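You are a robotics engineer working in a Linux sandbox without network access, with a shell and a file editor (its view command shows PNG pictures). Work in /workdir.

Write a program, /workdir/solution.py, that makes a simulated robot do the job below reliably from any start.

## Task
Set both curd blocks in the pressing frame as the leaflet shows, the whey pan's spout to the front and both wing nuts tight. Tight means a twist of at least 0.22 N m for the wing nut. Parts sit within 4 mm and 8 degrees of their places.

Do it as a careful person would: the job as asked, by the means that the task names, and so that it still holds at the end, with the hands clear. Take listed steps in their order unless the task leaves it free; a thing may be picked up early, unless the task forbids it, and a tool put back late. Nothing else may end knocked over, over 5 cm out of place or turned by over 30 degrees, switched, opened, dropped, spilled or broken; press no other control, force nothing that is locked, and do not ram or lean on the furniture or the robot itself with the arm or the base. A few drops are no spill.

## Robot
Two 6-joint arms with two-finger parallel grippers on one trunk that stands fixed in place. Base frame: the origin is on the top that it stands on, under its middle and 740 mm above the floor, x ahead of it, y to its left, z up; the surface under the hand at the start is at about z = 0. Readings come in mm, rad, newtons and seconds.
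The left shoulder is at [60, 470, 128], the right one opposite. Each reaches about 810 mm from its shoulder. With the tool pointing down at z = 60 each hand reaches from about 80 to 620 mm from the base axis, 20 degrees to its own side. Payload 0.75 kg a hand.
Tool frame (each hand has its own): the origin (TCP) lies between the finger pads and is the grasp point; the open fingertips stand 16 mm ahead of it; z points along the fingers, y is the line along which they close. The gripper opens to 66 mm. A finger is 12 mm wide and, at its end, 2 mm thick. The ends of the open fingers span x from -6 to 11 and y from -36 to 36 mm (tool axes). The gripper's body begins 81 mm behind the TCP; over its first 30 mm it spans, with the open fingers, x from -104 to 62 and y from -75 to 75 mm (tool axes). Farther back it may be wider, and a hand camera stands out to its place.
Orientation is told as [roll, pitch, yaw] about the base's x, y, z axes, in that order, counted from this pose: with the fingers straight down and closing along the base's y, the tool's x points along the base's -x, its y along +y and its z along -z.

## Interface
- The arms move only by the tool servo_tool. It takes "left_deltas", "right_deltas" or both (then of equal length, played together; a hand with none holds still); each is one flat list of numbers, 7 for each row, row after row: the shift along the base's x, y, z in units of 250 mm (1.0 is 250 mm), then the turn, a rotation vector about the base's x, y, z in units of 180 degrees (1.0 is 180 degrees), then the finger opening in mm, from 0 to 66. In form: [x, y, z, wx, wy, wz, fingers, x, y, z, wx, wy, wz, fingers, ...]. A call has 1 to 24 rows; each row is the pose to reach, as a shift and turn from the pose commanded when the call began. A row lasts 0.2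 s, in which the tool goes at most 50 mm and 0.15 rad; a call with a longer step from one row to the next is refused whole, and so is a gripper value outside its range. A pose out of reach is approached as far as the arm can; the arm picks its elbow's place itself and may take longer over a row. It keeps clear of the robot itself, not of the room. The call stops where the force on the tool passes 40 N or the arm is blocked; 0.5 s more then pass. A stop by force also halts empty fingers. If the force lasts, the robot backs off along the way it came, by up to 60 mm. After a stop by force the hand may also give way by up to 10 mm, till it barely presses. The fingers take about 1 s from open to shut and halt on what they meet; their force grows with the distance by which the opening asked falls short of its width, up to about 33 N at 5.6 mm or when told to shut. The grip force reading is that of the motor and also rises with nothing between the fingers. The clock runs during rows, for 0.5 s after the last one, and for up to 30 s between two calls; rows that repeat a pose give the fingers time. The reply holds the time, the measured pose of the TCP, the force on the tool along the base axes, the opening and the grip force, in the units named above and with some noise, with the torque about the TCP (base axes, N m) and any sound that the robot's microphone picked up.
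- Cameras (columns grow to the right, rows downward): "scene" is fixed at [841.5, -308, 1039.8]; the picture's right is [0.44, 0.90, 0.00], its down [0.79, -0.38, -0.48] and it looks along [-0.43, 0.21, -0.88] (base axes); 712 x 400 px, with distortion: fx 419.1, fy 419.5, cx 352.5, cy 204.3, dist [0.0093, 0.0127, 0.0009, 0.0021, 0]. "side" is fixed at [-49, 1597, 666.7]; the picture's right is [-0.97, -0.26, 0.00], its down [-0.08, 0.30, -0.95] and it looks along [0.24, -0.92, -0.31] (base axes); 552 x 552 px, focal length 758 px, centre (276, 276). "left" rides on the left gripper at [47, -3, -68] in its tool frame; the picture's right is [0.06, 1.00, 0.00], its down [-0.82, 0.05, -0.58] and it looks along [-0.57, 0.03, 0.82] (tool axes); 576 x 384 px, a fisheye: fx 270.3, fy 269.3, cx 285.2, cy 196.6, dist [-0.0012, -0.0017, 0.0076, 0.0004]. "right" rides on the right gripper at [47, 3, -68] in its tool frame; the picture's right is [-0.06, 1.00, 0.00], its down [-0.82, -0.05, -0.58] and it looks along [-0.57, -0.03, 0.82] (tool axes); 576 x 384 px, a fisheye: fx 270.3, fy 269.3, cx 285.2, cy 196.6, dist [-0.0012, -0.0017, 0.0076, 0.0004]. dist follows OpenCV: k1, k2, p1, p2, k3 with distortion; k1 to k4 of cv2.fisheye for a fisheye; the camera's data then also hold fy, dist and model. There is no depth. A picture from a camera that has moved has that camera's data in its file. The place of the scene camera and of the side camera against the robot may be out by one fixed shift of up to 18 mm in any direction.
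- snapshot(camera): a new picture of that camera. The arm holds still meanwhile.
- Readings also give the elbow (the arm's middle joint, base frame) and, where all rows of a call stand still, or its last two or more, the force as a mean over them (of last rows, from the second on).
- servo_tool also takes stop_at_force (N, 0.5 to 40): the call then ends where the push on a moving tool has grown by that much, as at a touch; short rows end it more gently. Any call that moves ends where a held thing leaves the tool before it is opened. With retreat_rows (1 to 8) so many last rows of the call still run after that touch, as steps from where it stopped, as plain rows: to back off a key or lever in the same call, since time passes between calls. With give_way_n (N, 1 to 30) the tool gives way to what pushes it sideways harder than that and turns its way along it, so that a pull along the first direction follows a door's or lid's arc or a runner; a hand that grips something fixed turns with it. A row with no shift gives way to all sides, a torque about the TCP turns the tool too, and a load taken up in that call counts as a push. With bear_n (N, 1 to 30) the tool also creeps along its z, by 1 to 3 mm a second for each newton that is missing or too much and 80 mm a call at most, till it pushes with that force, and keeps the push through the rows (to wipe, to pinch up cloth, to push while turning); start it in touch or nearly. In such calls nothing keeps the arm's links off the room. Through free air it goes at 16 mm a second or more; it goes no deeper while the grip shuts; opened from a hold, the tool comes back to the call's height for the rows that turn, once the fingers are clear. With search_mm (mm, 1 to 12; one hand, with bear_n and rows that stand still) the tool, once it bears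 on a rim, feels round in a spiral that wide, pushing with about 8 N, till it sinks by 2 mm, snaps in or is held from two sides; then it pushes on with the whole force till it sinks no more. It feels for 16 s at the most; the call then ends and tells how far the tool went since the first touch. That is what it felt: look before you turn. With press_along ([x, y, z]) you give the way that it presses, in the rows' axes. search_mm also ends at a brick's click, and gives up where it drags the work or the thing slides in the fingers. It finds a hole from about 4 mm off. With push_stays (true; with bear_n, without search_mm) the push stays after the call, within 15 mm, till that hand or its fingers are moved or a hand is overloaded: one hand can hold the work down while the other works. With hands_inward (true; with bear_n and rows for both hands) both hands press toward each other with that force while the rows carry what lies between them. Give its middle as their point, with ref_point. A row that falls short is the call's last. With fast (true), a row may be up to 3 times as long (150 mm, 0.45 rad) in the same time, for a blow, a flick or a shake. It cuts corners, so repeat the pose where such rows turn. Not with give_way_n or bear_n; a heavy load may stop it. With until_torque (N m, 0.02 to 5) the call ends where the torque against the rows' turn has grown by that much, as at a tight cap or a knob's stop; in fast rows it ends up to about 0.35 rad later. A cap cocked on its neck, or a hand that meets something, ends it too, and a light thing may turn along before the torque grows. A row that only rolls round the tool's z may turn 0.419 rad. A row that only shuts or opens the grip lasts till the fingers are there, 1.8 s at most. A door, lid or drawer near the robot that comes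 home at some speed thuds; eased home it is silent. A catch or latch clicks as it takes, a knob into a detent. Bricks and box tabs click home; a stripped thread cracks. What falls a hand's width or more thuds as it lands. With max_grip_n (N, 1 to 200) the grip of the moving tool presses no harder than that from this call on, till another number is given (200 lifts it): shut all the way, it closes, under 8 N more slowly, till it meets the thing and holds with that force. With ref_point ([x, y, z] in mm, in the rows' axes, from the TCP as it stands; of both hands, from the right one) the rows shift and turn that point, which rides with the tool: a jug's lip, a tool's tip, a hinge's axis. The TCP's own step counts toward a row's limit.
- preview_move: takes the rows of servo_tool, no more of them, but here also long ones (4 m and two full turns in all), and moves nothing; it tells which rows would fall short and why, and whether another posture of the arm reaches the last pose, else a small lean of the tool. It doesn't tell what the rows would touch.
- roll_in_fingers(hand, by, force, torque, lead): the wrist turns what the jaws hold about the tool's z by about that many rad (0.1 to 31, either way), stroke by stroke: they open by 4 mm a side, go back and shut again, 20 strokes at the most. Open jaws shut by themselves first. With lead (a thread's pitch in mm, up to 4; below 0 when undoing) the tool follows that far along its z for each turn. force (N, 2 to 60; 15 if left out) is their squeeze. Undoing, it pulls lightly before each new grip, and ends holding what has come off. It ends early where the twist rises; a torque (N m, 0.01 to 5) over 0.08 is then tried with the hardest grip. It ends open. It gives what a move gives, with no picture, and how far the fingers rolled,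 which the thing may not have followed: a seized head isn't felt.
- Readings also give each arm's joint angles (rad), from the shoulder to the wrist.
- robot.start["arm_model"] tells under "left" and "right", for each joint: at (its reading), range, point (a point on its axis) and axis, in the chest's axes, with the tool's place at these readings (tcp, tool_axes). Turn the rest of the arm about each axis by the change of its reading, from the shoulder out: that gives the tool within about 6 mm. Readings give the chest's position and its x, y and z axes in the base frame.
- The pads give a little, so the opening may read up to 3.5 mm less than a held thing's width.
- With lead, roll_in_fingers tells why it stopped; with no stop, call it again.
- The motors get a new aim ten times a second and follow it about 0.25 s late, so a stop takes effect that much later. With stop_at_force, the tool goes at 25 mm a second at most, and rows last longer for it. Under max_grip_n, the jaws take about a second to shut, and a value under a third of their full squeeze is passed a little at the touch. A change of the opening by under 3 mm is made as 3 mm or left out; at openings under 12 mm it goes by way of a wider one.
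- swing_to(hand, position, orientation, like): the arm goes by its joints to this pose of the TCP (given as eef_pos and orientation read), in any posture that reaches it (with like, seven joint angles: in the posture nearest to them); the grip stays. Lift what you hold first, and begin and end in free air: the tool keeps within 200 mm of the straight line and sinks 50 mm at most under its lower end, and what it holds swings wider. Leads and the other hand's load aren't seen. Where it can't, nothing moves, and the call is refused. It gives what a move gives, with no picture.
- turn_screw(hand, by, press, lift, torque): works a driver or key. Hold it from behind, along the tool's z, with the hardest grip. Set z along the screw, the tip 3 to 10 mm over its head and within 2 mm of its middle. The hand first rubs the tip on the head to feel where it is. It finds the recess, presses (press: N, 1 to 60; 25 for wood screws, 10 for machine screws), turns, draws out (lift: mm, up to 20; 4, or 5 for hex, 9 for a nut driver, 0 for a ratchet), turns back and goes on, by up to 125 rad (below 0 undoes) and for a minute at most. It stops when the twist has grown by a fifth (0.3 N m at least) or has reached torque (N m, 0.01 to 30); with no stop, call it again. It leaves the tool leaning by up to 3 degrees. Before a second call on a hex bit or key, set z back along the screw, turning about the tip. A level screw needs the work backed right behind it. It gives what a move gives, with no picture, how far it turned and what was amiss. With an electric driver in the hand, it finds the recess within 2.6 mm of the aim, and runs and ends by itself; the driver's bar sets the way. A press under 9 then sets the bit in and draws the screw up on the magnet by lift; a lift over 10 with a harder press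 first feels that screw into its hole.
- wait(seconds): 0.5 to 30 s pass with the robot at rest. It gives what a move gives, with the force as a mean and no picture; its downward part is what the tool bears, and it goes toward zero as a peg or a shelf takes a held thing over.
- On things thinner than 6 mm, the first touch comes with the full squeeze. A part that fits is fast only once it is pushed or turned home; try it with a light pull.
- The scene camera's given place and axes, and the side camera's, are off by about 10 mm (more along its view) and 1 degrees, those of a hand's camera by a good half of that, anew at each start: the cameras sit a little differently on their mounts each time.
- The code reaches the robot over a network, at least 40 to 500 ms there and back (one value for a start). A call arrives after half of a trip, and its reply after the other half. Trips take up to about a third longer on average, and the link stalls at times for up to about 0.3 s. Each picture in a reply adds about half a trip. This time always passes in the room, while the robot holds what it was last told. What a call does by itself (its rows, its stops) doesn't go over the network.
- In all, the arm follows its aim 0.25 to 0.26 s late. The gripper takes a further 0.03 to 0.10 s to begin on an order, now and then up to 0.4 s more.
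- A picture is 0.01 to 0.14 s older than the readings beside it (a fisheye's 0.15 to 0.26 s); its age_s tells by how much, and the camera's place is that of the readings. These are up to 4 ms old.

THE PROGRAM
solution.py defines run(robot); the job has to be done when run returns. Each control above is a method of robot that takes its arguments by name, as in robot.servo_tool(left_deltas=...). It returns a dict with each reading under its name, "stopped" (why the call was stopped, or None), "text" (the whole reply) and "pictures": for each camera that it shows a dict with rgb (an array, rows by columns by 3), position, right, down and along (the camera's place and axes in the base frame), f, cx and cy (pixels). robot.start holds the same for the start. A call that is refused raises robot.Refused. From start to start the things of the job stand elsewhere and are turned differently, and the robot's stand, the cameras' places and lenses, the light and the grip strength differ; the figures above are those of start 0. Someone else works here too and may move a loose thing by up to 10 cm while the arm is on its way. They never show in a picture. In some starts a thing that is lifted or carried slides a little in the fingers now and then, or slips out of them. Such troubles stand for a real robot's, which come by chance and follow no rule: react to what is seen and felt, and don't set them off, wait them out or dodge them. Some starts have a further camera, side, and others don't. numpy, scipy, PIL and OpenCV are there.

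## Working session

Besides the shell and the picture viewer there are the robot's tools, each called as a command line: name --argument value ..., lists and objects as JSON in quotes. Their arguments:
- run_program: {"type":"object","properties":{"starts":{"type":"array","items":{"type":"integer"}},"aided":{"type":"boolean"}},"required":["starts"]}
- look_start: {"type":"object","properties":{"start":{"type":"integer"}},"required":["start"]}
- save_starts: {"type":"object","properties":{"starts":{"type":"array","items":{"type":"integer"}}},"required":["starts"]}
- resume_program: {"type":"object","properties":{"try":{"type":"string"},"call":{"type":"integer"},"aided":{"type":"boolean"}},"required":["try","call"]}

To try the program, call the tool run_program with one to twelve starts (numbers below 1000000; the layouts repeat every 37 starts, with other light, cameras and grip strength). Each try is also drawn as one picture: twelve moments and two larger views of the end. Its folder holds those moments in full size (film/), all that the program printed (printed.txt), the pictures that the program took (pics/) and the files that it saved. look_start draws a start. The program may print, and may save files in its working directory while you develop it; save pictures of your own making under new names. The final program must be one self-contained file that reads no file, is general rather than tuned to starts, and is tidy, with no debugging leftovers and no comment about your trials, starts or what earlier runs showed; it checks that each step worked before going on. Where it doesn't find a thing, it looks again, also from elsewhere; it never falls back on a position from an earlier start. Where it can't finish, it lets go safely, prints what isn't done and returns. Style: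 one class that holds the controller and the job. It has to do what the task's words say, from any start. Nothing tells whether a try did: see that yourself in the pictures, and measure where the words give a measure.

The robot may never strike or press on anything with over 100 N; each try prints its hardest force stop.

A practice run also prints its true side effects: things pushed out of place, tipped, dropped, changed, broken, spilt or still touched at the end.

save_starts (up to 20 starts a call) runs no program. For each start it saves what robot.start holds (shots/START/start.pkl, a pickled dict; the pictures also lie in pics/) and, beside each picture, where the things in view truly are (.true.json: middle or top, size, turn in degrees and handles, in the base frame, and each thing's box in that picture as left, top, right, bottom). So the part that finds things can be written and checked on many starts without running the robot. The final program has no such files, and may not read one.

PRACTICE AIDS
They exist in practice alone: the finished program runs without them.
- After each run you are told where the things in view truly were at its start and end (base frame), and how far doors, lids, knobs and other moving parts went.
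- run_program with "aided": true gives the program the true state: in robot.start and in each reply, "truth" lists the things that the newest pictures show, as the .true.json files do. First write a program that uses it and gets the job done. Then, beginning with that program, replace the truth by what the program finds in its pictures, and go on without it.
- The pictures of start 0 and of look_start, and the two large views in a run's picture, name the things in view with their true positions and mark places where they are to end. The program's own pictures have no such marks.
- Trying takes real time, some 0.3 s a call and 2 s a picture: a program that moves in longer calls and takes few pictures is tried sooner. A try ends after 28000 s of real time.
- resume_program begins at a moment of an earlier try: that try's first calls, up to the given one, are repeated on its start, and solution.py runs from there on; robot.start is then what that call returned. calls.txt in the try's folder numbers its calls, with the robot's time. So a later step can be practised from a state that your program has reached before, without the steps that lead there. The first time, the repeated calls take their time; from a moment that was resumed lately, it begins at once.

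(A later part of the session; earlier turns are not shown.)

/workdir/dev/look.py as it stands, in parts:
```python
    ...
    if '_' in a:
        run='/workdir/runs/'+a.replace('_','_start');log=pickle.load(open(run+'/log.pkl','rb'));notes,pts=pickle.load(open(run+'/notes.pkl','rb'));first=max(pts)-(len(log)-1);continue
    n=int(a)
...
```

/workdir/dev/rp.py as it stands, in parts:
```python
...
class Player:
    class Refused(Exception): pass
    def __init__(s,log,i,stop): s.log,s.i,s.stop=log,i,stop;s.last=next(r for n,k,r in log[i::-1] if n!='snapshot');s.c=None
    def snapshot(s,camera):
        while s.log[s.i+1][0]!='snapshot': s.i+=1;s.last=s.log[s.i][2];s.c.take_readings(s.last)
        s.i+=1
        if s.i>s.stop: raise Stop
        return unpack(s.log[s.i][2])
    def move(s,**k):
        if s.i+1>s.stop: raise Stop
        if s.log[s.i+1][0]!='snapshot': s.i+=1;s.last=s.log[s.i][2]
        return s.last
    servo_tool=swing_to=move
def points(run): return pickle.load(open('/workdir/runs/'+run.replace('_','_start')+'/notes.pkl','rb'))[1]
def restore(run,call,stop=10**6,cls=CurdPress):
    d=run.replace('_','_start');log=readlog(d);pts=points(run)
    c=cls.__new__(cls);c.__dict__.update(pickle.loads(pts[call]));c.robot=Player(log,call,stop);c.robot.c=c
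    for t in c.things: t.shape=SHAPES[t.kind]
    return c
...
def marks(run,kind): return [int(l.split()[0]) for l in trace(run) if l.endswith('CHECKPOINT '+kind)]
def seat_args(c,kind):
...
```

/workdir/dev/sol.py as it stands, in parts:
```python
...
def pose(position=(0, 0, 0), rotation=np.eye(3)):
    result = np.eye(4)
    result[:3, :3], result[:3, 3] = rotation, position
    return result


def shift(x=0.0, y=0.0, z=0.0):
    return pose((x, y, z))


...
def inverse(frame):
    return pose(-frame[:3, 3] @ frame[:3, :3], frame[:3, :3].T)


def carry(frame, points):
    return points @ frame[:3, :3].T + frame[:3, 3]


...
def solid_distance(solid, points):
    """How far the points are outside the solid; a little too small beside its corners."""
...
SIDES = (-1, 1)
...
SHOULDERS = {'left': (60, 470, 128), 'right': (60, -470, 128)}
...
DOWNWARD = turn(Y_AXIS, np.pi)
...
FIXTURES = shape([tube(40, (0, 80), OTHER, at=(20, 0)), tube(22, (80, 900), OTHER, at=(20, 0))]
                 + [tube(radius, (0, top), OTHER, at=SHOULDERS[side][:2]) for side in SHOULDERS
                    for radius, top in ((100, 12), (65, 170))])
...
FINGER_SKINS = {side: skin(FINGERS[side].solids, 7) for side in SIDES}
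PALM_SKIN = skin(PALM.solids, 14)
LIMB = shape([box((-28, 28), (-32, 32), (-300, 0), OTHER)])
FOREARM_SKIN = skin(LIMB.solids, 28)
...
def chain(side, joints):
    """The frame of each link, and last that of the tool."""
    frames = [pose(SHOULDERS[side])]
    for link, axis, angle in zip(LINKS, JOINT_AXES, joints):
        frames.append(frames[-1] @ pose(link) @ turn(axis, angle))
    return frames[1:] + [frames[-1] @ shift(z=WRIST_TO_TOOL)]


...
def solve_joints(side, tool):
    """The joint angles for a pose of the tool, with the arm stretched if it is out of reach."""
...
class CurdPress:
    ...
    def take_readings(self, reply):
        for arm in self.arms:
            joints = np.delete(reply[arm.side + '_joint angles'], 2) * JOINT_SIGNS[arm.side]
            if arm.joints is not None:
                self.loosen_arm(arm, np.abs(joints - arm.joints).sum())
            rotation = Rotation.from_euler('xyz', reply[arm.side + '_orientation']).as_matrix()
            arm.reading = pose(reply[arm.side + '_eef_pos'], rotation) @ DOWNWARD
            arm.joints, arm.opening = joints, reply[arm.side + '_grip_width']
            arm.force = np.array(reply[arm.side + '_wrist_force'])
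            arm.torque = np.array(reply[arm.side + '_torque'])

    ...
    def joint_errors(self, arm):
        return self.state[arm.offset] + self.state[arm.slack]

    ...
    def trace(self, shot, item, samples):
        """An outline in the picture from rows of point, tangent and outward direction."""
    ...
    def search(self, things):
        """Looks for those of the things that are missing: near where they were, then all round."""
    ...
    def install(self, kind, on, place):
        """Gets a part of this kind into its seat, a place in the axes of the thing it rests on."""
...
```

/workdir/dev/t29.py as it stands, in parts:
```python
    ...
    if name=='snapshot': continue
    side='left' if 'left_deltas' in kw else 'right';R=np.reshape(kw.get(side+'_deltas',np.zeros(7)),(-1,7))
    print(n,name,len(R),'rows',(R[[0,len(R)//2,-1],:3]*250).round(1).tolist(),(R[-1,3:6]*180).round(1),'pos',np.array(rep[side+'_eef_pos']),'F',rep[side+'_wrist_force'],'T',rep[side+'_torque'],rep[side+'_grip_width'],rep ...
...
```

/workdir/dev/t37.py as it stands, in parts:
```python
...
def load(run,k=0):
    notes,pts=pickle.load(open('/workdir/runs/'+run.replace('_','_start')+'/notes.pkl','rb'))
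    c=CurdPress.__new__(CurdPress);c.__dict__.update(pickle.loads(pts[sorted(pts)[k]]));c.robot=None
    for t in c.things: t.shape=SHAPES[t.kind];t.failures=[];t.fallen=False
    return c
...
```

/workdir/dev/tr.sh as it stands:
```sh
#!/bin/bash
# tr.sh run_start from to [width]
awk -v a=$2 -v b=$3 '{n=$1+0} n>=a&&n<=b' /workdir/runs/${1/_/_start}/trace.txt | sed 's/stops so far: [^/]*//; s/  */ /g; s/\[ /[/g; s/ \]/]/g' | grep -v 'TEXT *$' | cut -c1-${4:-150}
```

View /workdir/tmp/look.png

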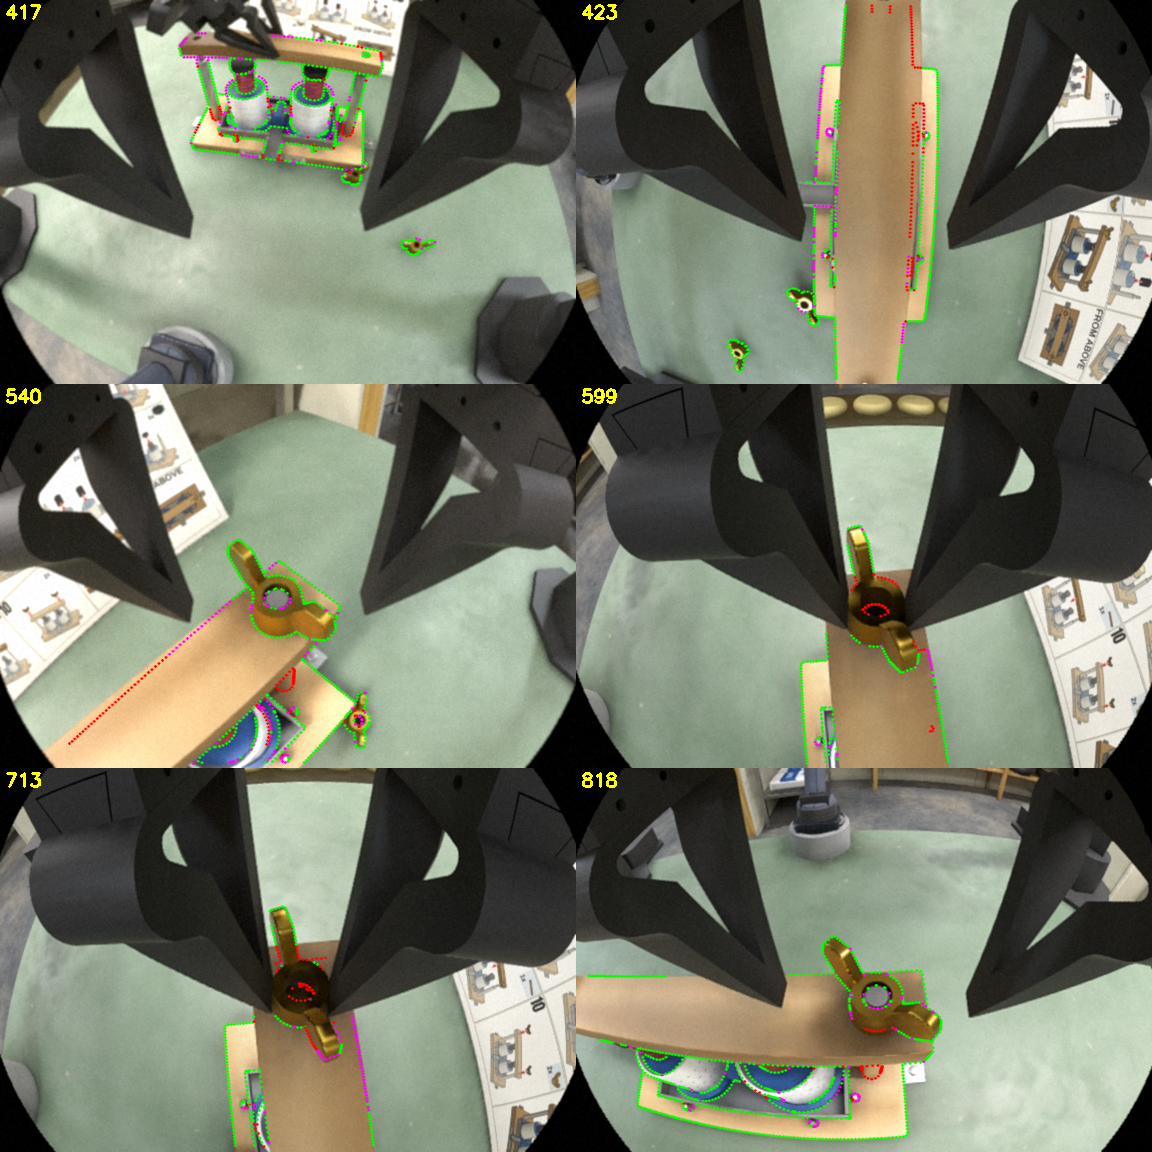

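```bash
cd /workdir/dev; cat > t58.py <<'E'
# residual of the last glide before release, and support after release, per kind
import sys,glob,re,collections,numpy as np
R=collections.defaultdict(list);S=collections.defaultdict(list)
for d in sorted(sum((glob.glob('/workdir/runs/%s_start*'%a) for a in sys.argv[1:]),[])):
    L=open(d+'/trace.txt').read().split('\n');st=None
    for l in L:
        m=re.search(r'TAKE (\w+) .*cost \S+ (relay)?',l)
        if m: kind=('~' if m[2] else '')+m[1];st=None
        if ' PUT ' in l: st='put'
        m=re.search(r'glide err \[ *(\S+) +(\S+) +(\S+?) *\]',l)
        if m and st=='put': z=float(m[3])
        if st=='put' and ' fingers ' in l: R[kind].append((z,d[-11:].replace('start',''),l.split()[0]));st='rel'
        m=re.search(r'look . \w+ sup (\S+)',l)
        if m and st=='rel': S[kind].append((float(m[1]),d[-11:].replace('start',''),l.split()[0]));st=None
for k in R:
    r=sorted(R[k]);s=sorted(S[k]);print(k,len(r),'z med %.1f'%np.median([a[0] for a in r]),r[-4:]);print('     sup',len(s),s and 'med %.2f'%np.median([a[0] for a in s]),s[:5 if k!='bar' else 14])
E
python t58.py 029 030 031 | tr -d "'"; for s in 71 42; do grep -n -B7 -A5 -E "TEXT.*force" ../runs/031_start$s/trace.txt | sed 's/  */ /g' | cut -c1-260; done
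```

```text
bar 27 z med 0.8 [(9.2, 030_34, 388), (17.7, 030_32, 383), (17.9, 030_33, 414), (18.1, 030_35, 531)]
     sup 26 med 0.98 [(0.61, 031_69, 423), (0.73, 030_27, 400), (0.73, 030_35, 533), (0.85, 030_32, 417), (0.91, 031_37, 389), (0.94, 031_72, 379), (0.97, 030_26, 413), (0.97, 031_38, 451), (0.97, 031_71, 437), (0.97, 031_73, 556), (0.98, 030_33, 417), (0.98, 031_39, 418), (0.98, 031_68, 468), (0.99, 030_34, 390)]
pan 24 z med 0.6 [(1.9, 030_27, 50), (2.0, 030_30, 52), (2.3, 031_69, 62), (3.4, 031_39, 58)]
     sup 24 med 0.84 [(0.81, 030_56, 61), (0.81, 031_72, 64), (0.82, 031_37, 63), (0.82, 031_61, 65), (0.83, 030_33, 53)]
guide 23 z med 0.5 [(1.1, 030_29, 93), (1.3, 030_26, 99), (1.3, 031_73, 152), (4.5, 031_47, 99)]
     sup 23 med 0.92 [(0.88, 031_38, 122), (0.89, 031_37, 97), (0.89, 031_61, 91), (0.9, 030_56, 82), (0.9, 031_49, 78)]
mould 46 z med 0.8 [(1.7, 031_71, 150), (1.8, 031_73, 218), (2.1, 031_72, 113), (2.2, 030_24, 109)]
     sup 46 med 0.79 [(0.38, 031_73, 220), (0.49, 031_73, 186), (0.5, 031_61, 115), (0.55, 031_69, 137), (0.58, 031_39, 152)]
curd 47 z med 0.3 [(1.7, 030_24, 156), (1.7, 031_72, 159), (1.8, 030_33, 172), (2.3, 031_49, 180)]
     sup 2 med 0.32 [(0.28, 031_38, 208), (0.36, 031_61, 159)]
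follower 46 z med -0.1 [(1.1, 030_56, 206), (1.1, 031_37, 215), (1.3, 030_33, 260), (1.9, 030_32, 233)]
     sup 46 med 0.85 [(0.56, 030_29, 230), (0.64, 030_56, 208), (0.66, 030_29, 208), (0.69, 030_30, 247), (0.7, 030_26, 245)]
~pan 4 z med 0.9 [(-0.3, 031_71, 45), (0.5, 030_34, 45), (1.3, 030_26, 45), (1.6, 031_68, 95)]
     sup 4 med 0.84 [(0.8, 030_26, 47), (0.84, 031_71, 47), (0.85, 030_34, 47), (0.87, 031_68, 97)]
spring 44 z med -0.1 [(1.4, 031_38, 310), (1.4, 031_71, 290), (1.9, 030_33, 333), (2.8, 030_28, 274)]
     sup 44 med 0.98 [(0.89, 030_30, 319), (0.92, 030_33, 301), (0.94, 030_33, 335), (0.94, 031_47, 313), (0.94, 031_69, 304)]
pad 44 z med -0.1 [(1.4, 031_68, 428), (1.7, 031_37, 344), (2.4, 030_32, 343), (2.6, 030_35, 429)]
     sup 44 med 0.87 [(0.5, 030_32, 345), (0.53, 031_61, 319), (0.69, 031_37, 346), (0.76, 031_47, 371), (0.77, 030_27, 362)]
nut 42 z med -4.2 [(-1.4, 031_71, 463), (-1.1, 030_28, 400), (-0.4, 031_42, 418), (2.3, 031_71, 713)]
     sup 42 med 0.97 [(0.0, 031_42, 421), (0.88, 031_72, 425), (0.9, 031_39, 608), (0.92, 030_56, 538), (0.92, 031_69, 731)]
~nut 19 z med 0.0 [(0.5, 031_61, 533), (0.6, 031_38, 599), (0.9, 030_33, 578), (1.4, 031_71, 585)]
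     sup 19 med 0.79 [(0.72, 031_37, 536), (0.73, 031_61, 535), (0.75, 030_35, 708), (0.76, 030_33, 580), (0.76, 031_72, 542)]
~curd 3 z med 0.4 [(0.1, 030_33, 147), (0.4, 030_30, 174), (1.0, 031_42, 170)]
     sup 3 med 0.98 [(0.96, 031_42, 172), (0.98, 030_33, 149), (0.99, 030_30, 176)]
~guide 4 z med 0.1 [(-0.8, 031_68, 147), (-0.1, 031_71, 96), (0.3, 031_73, 128), (0.7, 030_34, 89)]
     sup 4 med 0.98 [(0.98, 030_34, 91), (0.98, 031_68, 149), (0.98, 031_71, 98), (0.99, 031_73, 130)]
~bar 1 z med 1.1 [(1.1, 031_61, 340)]
     sup 1 med 1.00 [(1.0, 031_61, 342)]
~follower 2 z med 0.7 [(0.2, 031_68, 49), (1.1, 031_73, 47)]
     sup 2 med 0.93 [(0.86, 031_68, 51), (1.0, 031_73, 49)]
~mould 2 z med 0.7 [(0.4, 031_68, 72), (0.9, 031_73, 67)]
     sup 2 med 0.61 [(0.53, 031_68, 74), (0.69, 031_73, 69)]
591- 698 look l nut sup 0.93 rel [-0.5 0.3 10.6] lean 0.3 yaw 8.7 inhand [ 2.9 -0.4 2.4] [1.5 4.2 0.2] | fr94 pa100 ba96 mo49 nu93
592- 699 glide err [0.5 0.2 2.5] [-0.2 -0. 0.1] F [ 5.9 -8. 2.6] w 18.7 
593- 700 look l nut sup 0.95 rel [0.7 1.3 9.5] lean 0.2 yaw 9.1 inhand [ 2.9 -0.4 2.4] [1.5 4.2 0.2] | fr98 pa100 ba100 mo21 nu95
594- 701 glide err [ 1. -0.1 -4.5] [ 0.1 0.2 -0.1] F [ 4.3 -6.2 0.7] w 18.7 
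595- 702 look l nut sup 0.87 rel [0.8 0.8 2.6] lean 0.2 yaw 8.9 inhand [ 2.9 -0.4 2.4] [1.5 4.2 0.2] | fr99 pa100 ba92 nu87
596- 703 glide err [ 0.2 -0.1 0.7] [-0.1 -0.2 -0.2] F [-0.8 0.9 -3.7] w 18.7 
597- 704 look l nut sup 0.92 rel [0.3 0.9 7.8] lean 0.2 yaw 8.8 inhand [ 2.9 -0.4 2.4] [1.5 4.2 0.2] | fr100 pa100 ba95 mo20 nu92
598:705 TEXT stopped in row 7 (left hand): the force on the tool passed its limit at 40 N (the readings are from after the stop); the commanded pose is now the measured one
599- 705 glide err [-0.3 -0.6 1.2] [ 0.1 0.2 -0.1] F [-1.8 3.5 -3.4] w 18.7 stopped in row 7 (left hand): the force on the tool passed its limit at 40 N (the readings are from after the stop); the commanded pose is now the measured one
600- 706 look l nut sup 0.98 rel [-0.2 0.7 0. ] lean 0.2 yaw 8.9 inhand [ 3. -0.4 2.4] [1.5 4.2 0.3] | fr100 pa100 ba96 mo22 nu98
601- 710 glide err [-0.5 0.1 2.3] [-0. 0.2 0. ] F [ -5.3 9.9 -17.1] w 18.7 
602- 711 look l nut sup 0.92 rel [-1.2 -0. -1.5] lean 0.7 yaw -74.0 inhand [ 3.3 -0.3 -4.3] [1.1 5.1 0.4] | fr99 pa94 ba100 gu83 mo43 mo81 fo90 fo89 sp100 sp100 nu92
603- 713 fingers 33.6 -> 33.8 F [ 1.3 -2.1 0.8]
496- 600 look l nut sup 0.78 rel [ 0.7 -1.1 5.4] lean 0.6 yaw 21.3 inhand [ 0.5 -0.2 -1.2] [0.5 1.3 0.1] | fr99 pa94 ba85 mo41 nu78
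497- 601 glide err [ 1.3 -0.7 -1.6] [-0.4 -0.2 -0. ] F [-0.8 2. -0.6] w 18.8 
498- 602 look l nut sup 0.81 rel [ 1.2 -0.8 5.4] lean 0.4 yaw 21.4 inhand [ 0.5 -0.2 -1.2] [0.5 1.3 0.1] | fr99 pa78 ba83 mo43 nu81
499- 603 glide err [ 1.1 -0.9 -1.5] [-0.4 -0.1 0. ] F [-0.9 0.7 -2.3] w 18.8 
500- 604 look l nut sup 0.80 rel [ 1.1 -1. 5.6] lean 0.4 yaw 21.4 inhand [ 0.5 -0.2 -1.2] [0.5 1.3 0.1] | fr99 pa94 ba95 mo50 nu80
501- 605 glide err [ 0.4 -0. -0.9] [-0.2 -0.2 -0.1] F [ 1.1 0.7 -2.4] w 18.8 
502- 606 look l nut sup 0.84 rel [ 0.8 -0.1 6.2] lean 0.3 yaw 21.3 inhand [ 0.5 -0.2 -1.2] [0.5 1.3 0.1] | fr100 pa99 ba88 mo52 nu84
503:607 TEXT stopped in row 6 (left hand): the force on the tool passed its limit at 40 N (the readings are from after the stop); the commanded pose is now the measured one
504- 607 glide err [-0.5 -0.9 1.1] [-0.5 -0.1 0. ] F [-1.8 2.4 -5.3] w 18.8 stopped in row 6 (left hand): the force on the tool passed its limit at 40 N (the readings are from after the stop); the commanded pose is now the measured one
505- 608 look l nut sup 0.95 rel [-0.9 0.9 -0.7] lean 0.8 yaw 21.4 inhand [ 2.3 -0.3 -1.5] [0.8 2.4 0.2] | fr99 pa95 ba97 mo43 nu95
506- 612 glide err [-0.6 0.2 -2.9] [-0.1 0.2 -0. ] F [ 1.4 -2.1 -16. ] w 18.8 
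507- 613 look l nut sup 0.97 rel [-0.9 -0.1 -2. ] lean 0.6 yaw -62.7 inhand [ 1.7 -0.3 -3.6] [0.9 2.5 0.7] | fr100 pa95 ba100 gu90 mo86 mo96 fo99 fo93 sp100 sp99 nu69 nu97
508- 615 fingers 33.6 -> 33.7 F [-2.3 2.8 -2.4]
```

```bash
cd /workdir/dev; ./tr.sh 031_71 597 704 130 | sed 's/inhand/h/; s/look l nut sup/L/; s/glide err/g/' | cut -c1-105
```

```text
 597 L 1.00 rel [-174.7 -18.2 -134.9] lean 1.7 yaw 0.5 h [1.1 -0.2 2.3] [0.3 1.2 0.3] | fr61 pa69 gu51 nu
597 PUT [-19.3 16.5 -11.4 8.3]
 600 L 0.95 rel [1.9 -0.4 61.1] lean 9.8 yaw 9.4 h [1.2 -0.2 2.2] [0.6 1.4 0.3] | fr90 pa100 ba96 gu92 mo
 602 L 0.95 rel [-1. 2.1 14.4] lean 2.7 yaw 9.1 h [1.3 -0.3 2.1] [0.7 1.5 0.4] | fr100 pa95 ba100 gu75 mo
 603 g [0.2 1.1 -3.7] [0.1 0. -0.] F [-3.5 5.8 -2.3] w 18.7 
 604 L 0.87 rel [0.2 1.1 3.9] lean 1.7 yaw 9.1 h [1.3 -0.3 2.] [0.7 1.5 0.4] | fr100 pa100 ba100 nu87
 605 g [-0.2 0.7 -5.6] [0.2 0.2 0.] F [-6.5 9.8 -4.9] w 18.7 
 606 L 0.93 rel [-0.4 0.6 1.5] lean 1.4 yaw 9.1 h [1.3 -0.3 2.] [0.8 1.5 0.4] | fr100 pa100 ba100 nu93
 607 g [-0.2 0.3 -6.4] [0.6 0.3 -0.1] F [-5.1 6.9 -1.4] w 18.7 
 608 L 0.97 rel [-0.2 0.4 0.7] lean 1.1 yaw 8.9 h [1.3 -0.3 2.1] [0.8 1.4 0.4] | fr100 pa100 ba100 nu97
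 609 g [0.1 0.3 -6.6] [0.3 0.3 0.1] F [7.5 -11.3 2.9] w 18.7 
 610 L 0.96 rel [0.1 0.7 0.5] lean 1.3 yaw 9.2 h [1.5 -0.1 2.1] [0.8 1.5 0.4] | fr100 pa100 ba100 mo44 nu
 611 g [0. -0. -7.5] [0.2 0.3 0.1] F [-5.5 8.2 -4.1] w 18.7 
 612 L 0.99 rel [0.1 0.4 -0.5] lean 1.2 yaw 9.1 h [1.7 -0.1 2.1] [0.8 1.6 0.3] | fr100 pa100 ba96 mo41 nu
 613 g [0.1 0.2 -7.7] [0.6 0.4 0.] F [-3.8 6.3 -3.4] w 18.7 
 614 L 0.99 rel [0.1 0.5 -0.7] lean 0.8 yaw 9.0 h [1.8 -0.1 2.1] [0.8 1.7 0.3] | fr99 pa100 ba100 nu99
 615 g [-1.1 0.7 3.5] [-0.5 -0.2 -0.] F [-0.6 2.1 -4.5] w 18.7 
 616 L 0.90 rel [-1.1 0.6 10.5] lean 2.0 yaw 9.0 h [1.9 -0.1 2.1] [0.9 1.8 0.3] | fr98 pa100 ba100 gu67 m
 617 g [-0.3 0.8 -0.2] [-0.4 -0.2 0.3] F [-1.6 2.6 6.1] w 18.7 
 618 L 1.00 rel [-0.2 0.7 -1.3] lean 0.9 yaw 9.3 h [2.1 -0.1 2.1] [0.9 1.8 0.2] | fr97 pa100 ba100 nu100
619 TEXT stopped in row 8 (left hand): the torque grew by the amount asked; the commanded pose is now the
621 not caught
621 PUT [-9. 17.2 -18.8 13.9]
 623 L 0.95 rel [0.6 -1.3 26.1] lean 3.9 yaw 9.0 h [2.5 -0.2 2.6] [1. 2.5 0.] | fr87 pa100 ba89 gu62 mo61
 625 L 0.95 rel [0.1 -1.1 15.2] lean 1.8 yaw 9.0 h [2.6 -0.3 2.6] [1.2 2.8 0.1] | fr98 pa100 ba100 gu59 m
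 626 g [0.9 -1.5 -5.1] [0.3 0.1 0.1] F [4. -5.7 13.5] w 18.7 
 627 L 0.95 rel [0.8 -1.4 2.3] lean 0.5 yaw 9.1 h [2.6 -0.3 2.5] [1.2 2.7 0.1] | fr92 pa98 ba96 nu95
 628 g [-1.1 2. -3.9] [0.7 0.6 0.2] F [6.9 -10.7 3.8] w 18.7 
 629 L 0.86 rel [-1.1 2.3 3.1] lean 0.3 yaw 9.2 h [2.7 -0.3 2.5] [1.2 2.8 0.1] | fr97 pa100 ba96 nu86
 630 g [0.4 -1.3 1.2] [-0.5 -0.2 -0.1] F [1.1 0.2 -3.3] w 18.7 
 631 L 0.96 rel [0.3 -1.3 8.2] lean 1.0 yaw 8.8 h [2.7 -0.3 2.5] [1.3 2.9 0.1] | fr97 pa100 ba96 mo49 nu9
 632 g [-0.7 1.3 -2.8] [0.4 0.4 0.1] F [4.2 -6.5 1.8] w 18.7 
 633 L 0.89 rel [-0.8 1.5 4.2] lean 0.1 yaw 9.0 h [2.7 -0.3 2.5] [1.3 3. 0.1] | fr99 pa100 ba96 mo26 nu89
 634 g [0.4 0. 1.3] [0.1 0. -0.2] F [-2.2 1.8 -0.2] w 18.7 
 635 L 0.94 rel [0.3 -0.1 8.2] lean 0.4 yaw 8.8 h [2.8 -0.3 2.5] [1.3 3. 0.1] | fr100 pa100 ba96 nu94
 636 g [0.3 -1. 3.4] [-0.4 -0.3 -0.1] F [7.8 -10.6 5.3] w 18.7 
 637 L 0.98 rel [0.5 -1.1 2.3] lean 0.5 yaw 8.8 h [2.8 -0.3 2.5] [1.3 3. 0.1] | fr94 pa100 ba96 mo12 nu98
 638 g [0.3 -0.7 4.8] [-0.4 -0.4 0.] F [4.5 -6.5 1.5] w 18.7 
 639 L 0.90 rel [0.4 -0.9 3.7] lean 0.5 yaw 9.0 h [2.8 -0.3 2.5] [1.3 3. 0.1] | fr100 pa100 ba96 mo35 nu9
 640 g [0.6 -0.9 2.2] [-0.1 -0.2 0.] F [-7.1 10.7 -4.2] w 18.7 
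 641 L 0.97 rel [0.5 -0.9 9.8] lean 0.6 yaw 9.0 h [2.8 -0.3 2.5] [1.4 3.1 0.1] | fr95 pa100 ba100 mo38 nu
 642 g [0.2 -0.4 -1.5] [0.2 0. 0.2] F [8.4 -12. 3.4] w 18.7 
 643 L 0.90 rel [0.1 -0.5 5.5] lean 0.2 yaw 9.1 h [2.8 -0.3 2.5] [1.4 3.1 0.1] | fr87 pa100 ba96 mo40 nu9
 644 g [0.2 0.1 3.4] [-0.3 -0.3 -0.3] F [-2.8 3.4 -4.4] w 18.7 
 645 L 0.95 rel [0.6 -0.7 2.3] lean 0.6 yaw 8.8 h [2.8 -0.3 2.5] [1.4 3.1 0.1] | fr92 pa100 ba100 mo12 nu
 646 g [-0.3 1. 1.8] [-0. -0. -0.1] F [0.8 -1.4 0.3] w 18.7 
 647 L 0.90 rel [-0.6 1.3 0.4] lean 0.1 yaw 8.8 h [2.8 -0.3 2.5] [1.4 3.1 0.1] | fr100 pa100 ba100 nu90
648 TEXT stopped in row 9 (left hand): the torque grew by the amount asked; the commanded pose is now the
650 not caught
650 PUT [-18.7 13.8 -18.5 10.1]
 652 L 0.93 rel [1.9 -2.6 34.9] lean 4.1 yaw 9.2 h [2.7 -0.3 2.5] [1.5 3.7 0.1] | fr92 pa100 ba96 gu74 mo
 654 L 0.93 rel [-1.7 1.9 16.2] lean 0.4 yaw 8.7 h [2.7 -0.3 2.5] [1.5 3.8 0.1] | fr98 pa100 ba100 gu71 m
 655 g [-0. 0.4 -0.6] [0. -0. -0.1] F [-7. 10.6 -4.8] w 18.7 
 656 L 0.96 rel [-0.1 0.5 6.9] lean 0.1 yaw 8.8 h [2.8 -0.4 2.4] [1.5 3.9 0.1] | fr100 pa100 ba100 mo15 n
 657 g [0.1 -0.7 3.9] [-0.4 -0.2 0.] F [4.8 -6.6 0.6] w 18.7 
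 658 L 0.97 rel [0.3 -1. 2.7] lean 0.5 yaw 9.0 h [2.7 -0.3 2.4] [1.5 3.8 0.2] | fr100 pa100 ba96 mo35 nu9
 659 g [0.9 -1. 4.2] [-0.5 -0.4 0.1] F [6. -9. 3.] w 18.7 
 660 L 0.92 rel [1. -1. 2.9] lean 0.6 yaw 9.0 h [2.7 -0.3 2.4] [1.5 3.8 0.2] | fr100 pa97 ba92 nu92
 661 g [0.2 -0.5 4.] [-0.7 -0.4 0.] F [-6.9 10.5 -5.8] w 18.7 
 662 L 0.95 rel [0.2 -0.6 11.5] lean 0.7 yaw 9.0 h [2.8 -0.4 2.4] [1.5 3.9 0.2] | fr99 pa100 ba95 mo36 nu
 663 g [-0.1 0.7 1.] [0.1 -0. -0.] F [0.9 -1.4 1.2] w 18.7 
 664 L 0.93 rel [-0. 0.6 8.] lean 0.1 yaw 9.0 h [2.8 -0.4 2.4] [1.5 3.9 0.2] | fr96 pa100 ba96 mo17 nu93
 665 g [0.3 -0.6 3.] [-0.1 -0. 0.1] F [6.9 -11.1 3.3] w 18.7 
 666 L 0.96 rel [0.3 -0.5 1.8] lean 0.1 yaw 9.1 h [2.8 -0.4 2.4] [1.5 3.9 0.2] | fr99 pa95 ba96 nu96
 667 g [0.1 -0.3 2.8] [-0.3 -0.4 -0.] F [7.1 -9.1 5.2] w 18.7 
 668 L 0.96 rel [0.2 -0.4 1.7] lean 0.5 yaw 9.0 h [2.8 -0.4 2.4] [1.5 3.9 0.2] | fr100 pa100 ba96 mo45 nu
 669 g [-0.1 -0.8 2.2] [-0.3 -0.2 -0.1] F [-7.2 8.4 -4.3] w 18.7 
 670 L 0.96 rel [1.1 -0.9 9.6] lean 0.3 yaw 8.9 h [2.8 -0.4 2.4] [1.5 4. 0.2] | fr95 pa98 ba100 mo39 nu96
 671 g [0. -0.7 2.9] [-0.2 -0.2 0.2] F [5.5 -8.5 1.7] w 18.7 
 672 L 0.93 rel [1.1 -0.8 9.9] lean 0.3 yaw 9.2 h [2.8 -0.4 2.4] [1.5 4. 0.2] | fr98 pa99 ba100 nu93
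 673 g [0.3 -0.7 1.6] [-0.3 -0.1 -0.2] F [-2.4 1.8 -4.1] w 18.7 
 674 L 0.94 rel [1.3 -1. 8.6] lean 0.3 yaw 8.8 h [2.8 -0.4 2.4] [1.5 4. 0.2] | fr90 pa95 ba96 nu94
 675 g [0.1 -0.7 4.5] [-0.4 -0.2 -0.2] F [6.3 -8.7 2.7] w 18.7 
 676 L 0.95 rel [1.3 -0.7 11.5] lean 0.4 yaw 8.8 h [2.9 -0.4 2.4] [1.5 4. 0.2] | fr90 pa100 ba100 mo33 nu
 677 g [0.2 -0. 1.1] [-0.1 -0.1 -0.1] F [7.8 -11.8 3.5] w 18.7 
 678 L 0.93 rel [1.3 -0.1 8.2] lean 0.1 yaw 8.8 h [2.9 -0.4 2.4] [1.6 4.1 0.2] | fr91 pa96 ba100 mo42 nu9
 679 g [-0.9 -0.7 3.] [-0.2 -0.2 -0.2] F [6.1 -5.7 0.5] w 18.7 
 680 L 0.96 rel [0.2 -0.7 2.] lean 0.3 yaw 8.8 h [2.8 -0.4 2.4] [1.6 4.1 0.2] | fr100 pa95 ba96 mo25 nu96
 681 g [-0. -0.4 4.6] [-0.4 -0.4 0.1] F [-5.9 7.7 -3.2] w 18.7 
 682 L 0.89 rel [1. -0.6 3.5] lean 0.6 yaw 9.0 h [2.8 -0.4 2.4] [1.5 4.1 0.2] | fr100 pa100 ba100 mo29 nu
 683 g [0.8 -0.7 2.5] [-0.2 -0. -0.] F [-4.4 7. -3.9] w 18.7 
 684 L 0.97 rel [-0.2 -0.9 10.2] lean 0.3 yaw 8.9 h [2.8 -0.4 2.4] [1.5 4.1 0.2] | fr99 pa100 ba100 mo13 
 685 g [0.5 -0.6 1.7] [-0.1 0.1 -0.1] F [7.7 -10.9 4.1] w 18.7 
 686 L 0.95 rel [-0.7 -0.5 8.6] lean 0.1 yaw 8.9 h [2.9 -0.4 2.4] [1.6 4.1 0.2] | fr92 pa100 ba100 mo41 n
 687 g [0.6 -1.2 3.2] [-0.1 -0.2 -0.] F [8.5 -9.8 3.5] w 18.7 
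 688 L 0.98 rel [-0.3 -1.1 1.9] lean 0.2 yaw 9.0 h [2.8 -0.4 2.4] [1.5 4.1 0.2] | fr92 pa100 ba100 mo38 n
 689 g [0.7 -1.1 3.2] [-0.5 -0.4 0.1] F [6.6 -11.6 3.7] w 18.7 
 690 L 0.98 rel [-0.2 -1.3 2.] lean 0.7 yaw 9.0 h [2.8 -0.4 2.4] [1.5 4.1 0.2] | fr99 pa100 ba100 mo44 nu
 691 g [0.1 -0.2 2.5] [-0.4 -0.4 0.] F [-6.2 8.8 -4.6] w 18.7 
 692 L 0.94 rel [0.3 0.6 10.] lean 0.6 yaw 9.0 h [2.8 -0.4 2.4] [1.5 4.1 0.2] | fr100 pa100 ba96 mo39 nu9
 693 g [1.1 -0.7 3.5] [-0.4 -0.1 0.1] F [-6.8 8.7 -4.2] w 18.7 
 694 L 0.94 rel [0.9 0.2 10.5] lean 0.4 yaw 9.1 h [2.8 -0.4 2.4] [1.5 4.1 0.2] | fr100 pa100 ba95 mo36 nu
 695 g [0.1 0.1 3.2] [-0.4 -0.4 -0.1] F [-0.8 2.8 -3.9] w 18.7 
 696 L 0.92 rel [0.5 0.8 9.7] lean 0.6 yaw 8.9 h [2.9 -0.4 2.4] [1.5 4.1 0.2] | fr90 pa100 ba96 mo36 nu92
 697 g [-0.3 -0.9 3.4] [-0.3 -0.2 -0.2] F [-6.1 7.8 -4.] w 18.7 
 698 L 0.93 rel [-0.5 0.3 10.6] lean 0.3 yaw 8.7 h [2.9 -0.4 2.4] [1.5 4.2 0.2] | fr94 pa100 ba96 mo49 nu
 699 g [0.5 0.2 2.5] [-0.2 -0. 0.1] F [5.9 -8. 2.6] w 18.7 
 700 L 0.95 rel [0.7 1.3 9.5] lean 0.2 yaw 9.1 h [2.9 -0.4 2.4] [1.5 4.2 0.2] | fr98 pa100 ba100 mo21 nu9
 701 g [1. -0.1 -4.5] [0.1 0.2 -0.1] F [4.3 -6.2 0.7] w 18.7 
 702 L 0.87 rel [0.8 0.8 2.6] lean 0.2 yaw 8.9 h [2.9 -0.4 2.4] [1.5 4.2 0.2] | fr99 pa100 ba92 nu87
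 703 g [0.2 -0.1 0.7] [-0.1 -0.2 -0.2] F [-0.8 0.9 -3.7] w 18.7 
 704 L 0.92 rel [0.3 0.9 7.8] lean 0.2 yaw 8.8 h [2.9 -0.4 2.4] [1.5 4.2 0.2] | fr100 pa100 ba95 mo20 nu9
```

```bash
cd /workdir/dev; export OPENBLAS_NUM_THREADS=1; cat > t59.py <<'E'
from rp import *
np.set_printoptions(precision=1,suppress=True,linewidth=200)
run,a,b=sys.argv[1],int(sys.argv[2]),int(sys.argv[3])
class C(CurdPress):
    def follow(s,arm,postures,*x,**k):
        q0=solve_joints(arm.side,arm.reading);t=postures[-1]-s.joint_errors(arm);r=super().follow(arm,postures,*x,**k)
        q=solve_joints(arm.side,arm.reading)
        if s.robot.i>=a: print(s.robot.i,'q',q[1:3].round(3).tolist(),'want',(t-q0)[[1,2,4]]*1e3,'got',(q-q0)[[1,2,4]]*1e3,'lead',(solve_joints(arm.side,arm.aim)-q)[[1,2,4]]*1e3,'rd-ik',(arm.joints-q)[[1,2,4]]*1e3,'L',(arm.leads[1:3]*1e3).ravel())
        return r
m=max(k for k in marks(run,'nut') if k<=a);c=restore(run,m,b,cls=C)
try: c.install('nut',*seat_args(c,'nut'))
except Stop: pass
E
python t59.py 031_71 598 660
```

```text
599 q [0.634, 0.584] want [  82.4 -804.2  529.7] got [  72.8 -785.1  520.4] lead [  4.  -38.8  15.5] rd-ik [-0.5  3.9 -3.4] L [-17.7  17.7 -12.6   9.2]
601 q [0.708, 0.602] want [ 86.2 -18.5  47.1] got [73.2 18.3 30.8] lead [ 10.7 -49.8  23.2] rd-ik [-2.6  4.5 -2.2] L [-15.8  18.8 -12.6   9.2]
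603 q [0.728, 0.601] want [ 32.  -36.1  19.5] got [20.5 -1.9 -1. ] lead [ 13.2 -56.   28.3] rd-ik [-2.2  5.5 -3.2] L [-14.   19.9 -13.7  10.1]
605 q [0.733, 0.601] want [ 12.7 -33.9  20.5] got [4.4 0.6 0.1] lead [ 13.7 -58.2  29.1] rd-ik [ 0.4 -1.1 -0.2] L [-12.7  20.6 -14.6  10.9]
607 q [0.743, 0.585] want [  8.5 -34.4  20.8] got [ 10.2 -15.9  11.8] lead [  6.5 -44.   18.5] rd-ik [ 1.2 -0.2 -1.1] L [-13.   20.4 -15.5  11.6]
609 q [0.737, 0.597] want [ -1.6 -18.5   9.7] got [-6.  12.1 -9.5] lead [-20.4 -57.7  29.4] rd-ik [ 1.2 -0.3 -0.5] L [-13.   20.4 -16.4  12.2]
611 q [0.736, 0.603] want [  4.5 -30.6  18.5] got [-1.   5.3 -5.7] lead [ 13.2 -64.5  35.1] rd-ik [ 1.2 -2.7  2.1] L [-12.1  20.9 -17.2  12.8]
613 q [0.745, 0.585] want [  5.6 -36.   23. ] got [  9.6 -17.3  13.3] lead [  5.4 -48.7  21.5] rd-ik [-0.4  0.6 -1.1] L [-12.7  20.6 -18.   13.3]
615 q [0.724, 0.588] want [ -4.  -18.7   9.8] got [-21.8   2.5  -2.5] lead [-26.  -52.5  24.6] rd-ik [ 0.4  0.1 -0.7] L [ -9.   17.2 -18.8  13.9]
617 q [0.736, 0.606] want [ 32.8 -21.3  14.6] got [ 12.1  17.9 -11.6] lead [ 29.9 -71.9  39.3] rd-ik [ 1.3 -1.8  0.9] L [ -9.   17.2 -18.8  13.9]
619 q [0.746, 0.587] want [ 22.  -39.2  27. ] got [ 10.7 -19.2  12.3] lead [0. 0. 0.] rd-ik [ 0.6 -0.6  0.6] L [ -9.   17.2 -18.8  13.9]
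621 q [0.773, 0.537] want [  7.8 -20.2  14.6] got [ 26.6 -50.1  38.7] lead [-12.   -2.7 -10.9] rd-ik [-3.   8.5 -7. ] L [ -9.   17.2 -18.8  13.9]
622 q [0.703, 0.575] want [-77.9  29.  -42.4] got [-69.5  38.5 -50.2] lead [-41.9 -14.5   5. ] rd-ik [-1.5  3.  -1.8] L [-10.5  18.4 -19.8  13. ]
624 q [0.735, 0.553] want [19.1 -8.8 16.9] got [ 31.8 -22.3  23.5] lead [ -4.2 -19.3   6.5] rd-ik [-0.3  0.3 -0.3] L [-12.6  16.8 -19.   12.4]
626 q [0.753, 0.563] want [ 6.4 13.8 -2.6] got [17.8  9.9 -5.8] lead [-8.  -2.6  1.1] rd-ik [-3.1  4.5 -3.5] L [-14.5  15.5 -18.6  12.8]
628 q [0.743, 0.579] want [-10.7   3.9   3. ] got [-10.2  16.1   7. ] lead [-40.3 -18.1   8.7] rd-ik [ 1.1 -0.6 -0.5] L [-14.5  15.6 -19.7  11.9]
630 q [0.741, 0.565] want [ -0.4 -12.2  -4.1] got [ -1.6 -14.   -9.8] lead [-38.9 -29.8   3.9] rd-ik [ 0.6 -2.6  1.4] L [-14.4  15.4 -19.6  11.8]
632 q [0.74, 0.579] want [1.1 1.8 4.9] got [-0.9 14.6  3.9] lead [-15.  -20.6  13.4] rd-ik [ 1.5 -1.2  0.4] L [-14.4  15.4 -20.7  11. ]
634 q [0.751, 0.547] want [  1.9 -12.9   0.7] got [ 10.1 -32.5  13.9] lead [ -8.8 -12.   -0.7] rd-ik [ 3.4 -3.7  2.5] L [-15.9  14.3 -19.8  10.4]
636 q [0.738, 0.59] want [-12.   54.6 -36.3] got [-12.3  43.5 -34.1] lead [-40.1   1.7  -3.5] rd-ik [-1.3  2.8 -2.4] L [-15.9  14.3 -19.8  10.4]
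638 q [0.739, 0.583] want [ 0.  11.5 -2.1] got [ 1.1 -6.8  5.7] lead [-41.    8.8  -9.2] rd-ik [-2.4  4.5 -4.1] L [-15.9  14.3 -19.8  10.4]
640 q [0.752, 0.539] want [  2.1 -17.1  15.8] got [ 12.9 -45.   29.9] lead [-15.1  -2.3  -2.4] rd-ik [-3.3  6.5 -4.9] L [-17.7  13.1 -19.    9.8]
642 q [0.748, 0.561] want [ -9.8  27.8 -14.4] got [ -4.4  22.7 -12. ] lead [-46.7  -4.   -3.8] rd-ik [-1.   0.8 -1. ] L [-18.7  13.8 -18.5  10.1]
644 q [0.73, 0.605] want [-12.4  45.7 -30. ] got [-17.7  44.2 -30.6] lead [-38.4  -6.9  -0.9] rd-ik [-0.3  1.6 -2.3] L [-18.7  13.8 -18.5  10.1]
646 q [0.731, 0.61] want [5.3 1.7 3.9] got [0.5 4.6 5.6] lead [ -3.9 -11.2   9.2] rd-ik [-0.7  3.  -2. ] L [-18.7  13.8 -18.5  10.1]
648 q [0.761, 0.561] want [ 27.9 -43.8  29.5] got [ 29.8 -49.4  33.3] lead [0. 0. 0.] rd-ik [ 0.5  1.5 -1.2] L [-18.7  13.8 -18.5  10.1]
650 q [0.734, 0.608] want [-33.6  57.6 -45.7] got [-26.9  47.9 -34.5] lead [-50.3   1.3 -12.8] rd-ik [-0.6  2.6 -2.7] L [-18.7  13.8 -18.5  10.1]
651 q [0.7, 0.553] want [-37.8 -43.2   9.8] got [-33.2 -55.4   6.5] lead [-47.2  -6.    1.8] rd-ik [-0.4  2.  -2.2] L [-19.4  14.3 -18.5  10.1]
653 q [0.725, 0.568] want [22.6 13.5 13.5] got [24.2 15.3 24.6] lead [-10.6 -10.3  -0.3] rd-ik [-1.6  3.6 -3.9] L [-19.7  14.1 -18.7  10. ]
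655 q [0.733, 0.584] want [ 12.9   5.9 -12.6] got [  8.6  15.9 -18.3] lead [ -5.5 -18.6   4.5] rd-ik [-0.2  1.7 -1.5] L [-19.   14.6 -19.4   9.5]
657 q [0.718, 0.626] want [-15.   55.5 -42.1] got [-14.8  42.  -36.3] lead [-45.3   3.7  -6.6] rd-ik [ 0.6  0.7 -2.2] L [-19.   14.6 -19.4   9.5]
659 q [0.718, 0.627] want [-0.  13.  -4.3] got [-0.9  0.7 -2.8] lead [-44.2   2.5  -2.3] rd-ik [-0.6  1.1 -1.5] L [-19.   14.6 -19.4   9.5]
```

```bash
cd /workdir/dev; export OPENBLAS_NUM_THREADS=1; cat > t60.py <<'E'
# clearance of the hand from the robot's own fixtures: at refusals and the least among accepted poses
from rp import *
import re
np.set_printoptions(precision=2,suppress=True,linewidth=200)
def gaps(side,rep):
    R=Rotation.from_euler('xyz',rep[side+'_orientation']).as_matrix();T=pose(rep[side+'_eef_pos'],R)@DOWNWARD;q=solve_joints(side,T);L=chain(side,q);w=rep[side+'_grip_width']
    F=carry(T,np.vstack([FINGER_SKINS[s]+(0,s*w/2,0) for s in SIDES]));P=carry(T,PALM_SKIN);A=carry(L[3],FOREARM_SKIN)
    so=FIXTURES.solids;k=2 if side=='left' else 4
    g=lambda pts,s:solid_distance(s,pts).min()
    up=carry(inverse(L[1]@shift(z=300)),P)
    return q,T,dict(Fplate=g(F,so[k]),Fbase=g(F,so[k+1]),Pbase=g(P,so[k+1]),Fmast=min(g(F,so[0]),g(F,so[1])),Pmast=min(g(P,so[0]),g(P,so[1])),Amast=g(A,so[1]),Pup=solid_distance(LIMB.solids[0],up).min())
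ok=[]
for d in sorted(glob.glob('/workdir/runs/0[23]*_start*')):
    try: log=pickle.load(open(d+'/log.pkl','rb'))
    except Exception: continue
    for i,(n,k,rep) in enumerate(log):
        if n!='servo_tool' or not isinstance(rep,dict) or 'text' not in rep: continue
        side='left' if 'left_deltas' in k else 'right';p=np.array(rep[side+'_eef_pos'])
        m=re.search(r'out of reach[^\n]*',rep['text'])
        if m:
            q,T,g=gaps(side,rep);print(d[-11:],i,side[0],p.round(),q,{a:round(float(b)) for a,b in g.items() if b<70},m[0][m[0].index('('):][:80])
        elif np.hypot(*(p-SHOULDERS[side])[:2])<190 or np.hypot(p[0]-20,p[1])<190:
            q,T,g=gaps(side,rep);ok.append((g,d[-11:],i,p.round(),q))
for key in ok[0][0]:
    s=sorted(ok,key=lambda e:e[0][key]);seen=set();out=[]
    for e in s:
        if e[1] not in seen: seen.add(e[1]);out.append('%s:%d %.0f'%(e[1].replace('start',''),e[2],e[0][key]))
    print(key,out[:6])
E
time python t60.py
```

```text
023_start11 204 r [ 126. -334.   43.] [ 1.16 -0.51  2.71 -0.03  0.93 -0.75] {'Fplate': 27, 'Fbase': 34, 'Pbase': 21, 'Pup': 42} (row 7: the arm would meet the robot's body; short by 3.0 mm and 0.0 rad)
023_start16 293 r [ 201. -446.   78.] [ 0.17 -0.62  2.63  0.    1.14 -0.62] {'Fplate': 50, 'Fbase': 30, 'Pbase': 19, 'Pup': 48} (row 10: the arm would meet the robot's body; short by 6.0 mm and 0.0 rad)
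023_start21 350 l [319. -83. 172.] [-1.05  0.55  1.07 -0.32  1.   -2.54] {} (row 1: the arm can't take that pose from this posture; short by 0.0 mm and 0.05
023_start22 278 r [ 205. -436.   76.] [ 0.3  -0.61  2.64 -0.06  1.1  -0.76] {'Fplate': 47, 'Fbase': 28, 'Pbase': 17, 'Pup': 45} (row 7: the arm would meet the robot's body; short by 3.0 mm and 0.0 rad)
023_start25 211 r [ 205. -436.   53.] [ 0.2  -0.53  2.68  0.03  1.   -0.56] {'Fplate': 31, 'Fbase': 40, 'Pbase': 20, 'Pup': 46} (row 6: the arm would meet the robot's body; short by 8.0 mm and 0.0 rad)
030_start28 282 l [210. 442.  47.] [-0.13 -0.5   2.69 -0.05  0.96  0.6 ] {'Fplate': 31, 'Fbase': 42, 'Pbase': 23, 'Pup': 46} (row 4: the arm would meet the robot's body; short by 8.0 mm and 0.0 rad)
030_start33 414 l [372.  60. 174.] [-0.89  0.46  1.1  -0.09  1.44  0.68] {} (row 1: the arm can't take that pose from this posture; short by 0.0 mm and 0.05
031_start47 274 r [ 188. -493.  104.] [-0.24 -0.59  2.53  0.04  1.36  0.54] {'Fbase': 26, 'Pbase': 16, 'Pup': 66} (row 5: the arm would meet the robot's body; short by 12.0 mm and 0.0 rad)
031_start47 278 r [ 188. -493.  105.] [-0.13 -0.7   2.58 -0.03  1.3   0.68] {'Fbase': 18, 'Pbase': 9, 'Pup': 56} (row 5: the arm would meet the robot's body; short by 12.0 mm and 0.0 rad)
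031_start68 609 r [ 191. -455.  102.] [-0.32 -0.39  2.49  0.28  1.48  0.62] {'Fbase': 35, 'Pbase': 21} (row 8: the arm would meet the robot's body; short by 15.0 mm and 0.0 rad)
031_start68 613 r [ 187. -438.   99.] [ 0.07 -0.55  2.54  0.11  1.36  0.67] {'Fbase': 23, 'Pbase': 17, 'Pup': 64} (row 7: the arm would meet the robot's body; short by 14.0 mm and 0.0 rad)
031_start68 621 r [ 187. -438.  102.] [ 0.08 -0.56  2.53  0.12  1.37  0.67] {'Fbase': 24, 'Pbase': 17, 'Pup': 65} (row 4: the arm would meet the robot's body; short by 5.0 mm and 0.0 rad)
031_start68 625 r [ 190. -454.   97.] [-0.31 -0.38  2.5   0.28  1.46  0.62] {'Fbase': 33, 'Pbase': 19, 'Pup': 68} (row 5: the arm would meet the robot's body; short by 12.0 mm and 0.0 rad)
031_start68 629 r [ 190. -454.   78.] [-0.31 -0.33  2.54  0.28  1.37  0.58] {'Fplate': 51, 'Fbase': 34, 'Pbase': 20, 'Pup': 61} (row 7: the arm would meet the robot's body; short by 5.0 mm and 0.0 rad)
031_start68 633 r [ 189. -453.   92.] [-0.31 -0.37  2.52  0.28  1.43  0.61] {'Fplate': 65, 'Fbase': 33, 'Pbase': 19, 'Pup': 65} (row 5: the arm would meet the robot's body; short by 6.0 mm and 0.0 rad)
031_start68 637 r [ 190. -453.   80.] [-0.3  -0.34  2.54  0.28  1.38  0.59] {'Fplate': 53, 'Fbase': 33, 'Pbase': 19, 'Pup': 62} (row 7: the arm would meet the robot's body; short by 9.0 mm and 0.0 rad)
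031_start68 641 r [ 190. -456.   73.] [-0.32 -0.31  2.55  0.28  1.36  0.57] {'Fplate': 46, 'Fbase': 34, 'Pbase': 20, 'Pup': 60} (row 8: the arm would meet the robot's body; short by 11.0 mm and 0.0 rad)
031_start68 645 r [ 189. -454.   90.] [-0.31 -0.37  2.52  0.28  1.43  0.61] {'Fplate': 63, 'Fbase': 32, 'Pbase': 18, 'Pup': 64} (row 6: the arm would meet the robot's body; short by 3.0 mm and 0.0 rad)
031_start68 649 r [ 192. -453.   61.] [-0.3  -0.28  2.57  0.29  1.3   0.56] {'Fplate': 35, 'Fbase': 35, 'Pbase': 21, 'Pup': 58} (row 9: the arm would meet the robot's body; short by 7.0 mm and 0.0 rad)
031_start68 653 r [ 189. -453.   94.] [-0.3  -0.37  2.51  0.28  1.45  0.61] {'Fplate': 67, 'Fbase': 33, 'Pbase': 19, 'Pup': 66} (row 6: the arm would meet the robot's body; short by 7.0 mm and 0.0 rad)
031_start68 657 r [ 190. -454.   76.] [-0.31 -0.33  2.54  0.28  1.37  0.58] {'Fplate': 49, 'Fbase': 34, 'Pbase': 20, 'Pup': 61} (row 6: the arm would meet the robot's body; short by 3.0 mm and 0.0 rad)
Fplate ['031_47:285 19', '023_11:205 26', '023_22:288 27', '030_26:422 28', '023_25:212 31', '030_28:283 31']
Fbase ['031_47:276 19', '031_68:607 24', '023_22:276 27', '023_11:202 32', '031_38:232 33', '023_25:207 38']
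Pbase ['023_25:209 18', '023_11:202 19', '023_16:297 20', '031_38:239 21', '030_27:225 22', '031_47:282 22']
Fmast ['031_68:401 10', '023_25:333 20', '023_15:208 20', '031_49:314 20', '023_12:322 21', '030_28:288 31']
Pmast ['023_25:334 16', '031_68:401 16', '023_18:575 20', '023_15:210 23', '030_28:290 23', '022_21:70 24']
Amast ['031_68:403 29', '031_69:571 36', '023_21:294 45', '023_25:335 49', '030_35:400 52', '023_16:380 53']
Pup ['031_38:236 37', '030_27:225 42', '023_11:205 42', '023_22:331 45', '023_25:212 45', '030_28:283 46']
real	0m4.181s
user	0m1.802s
sys	0m1.857s
```

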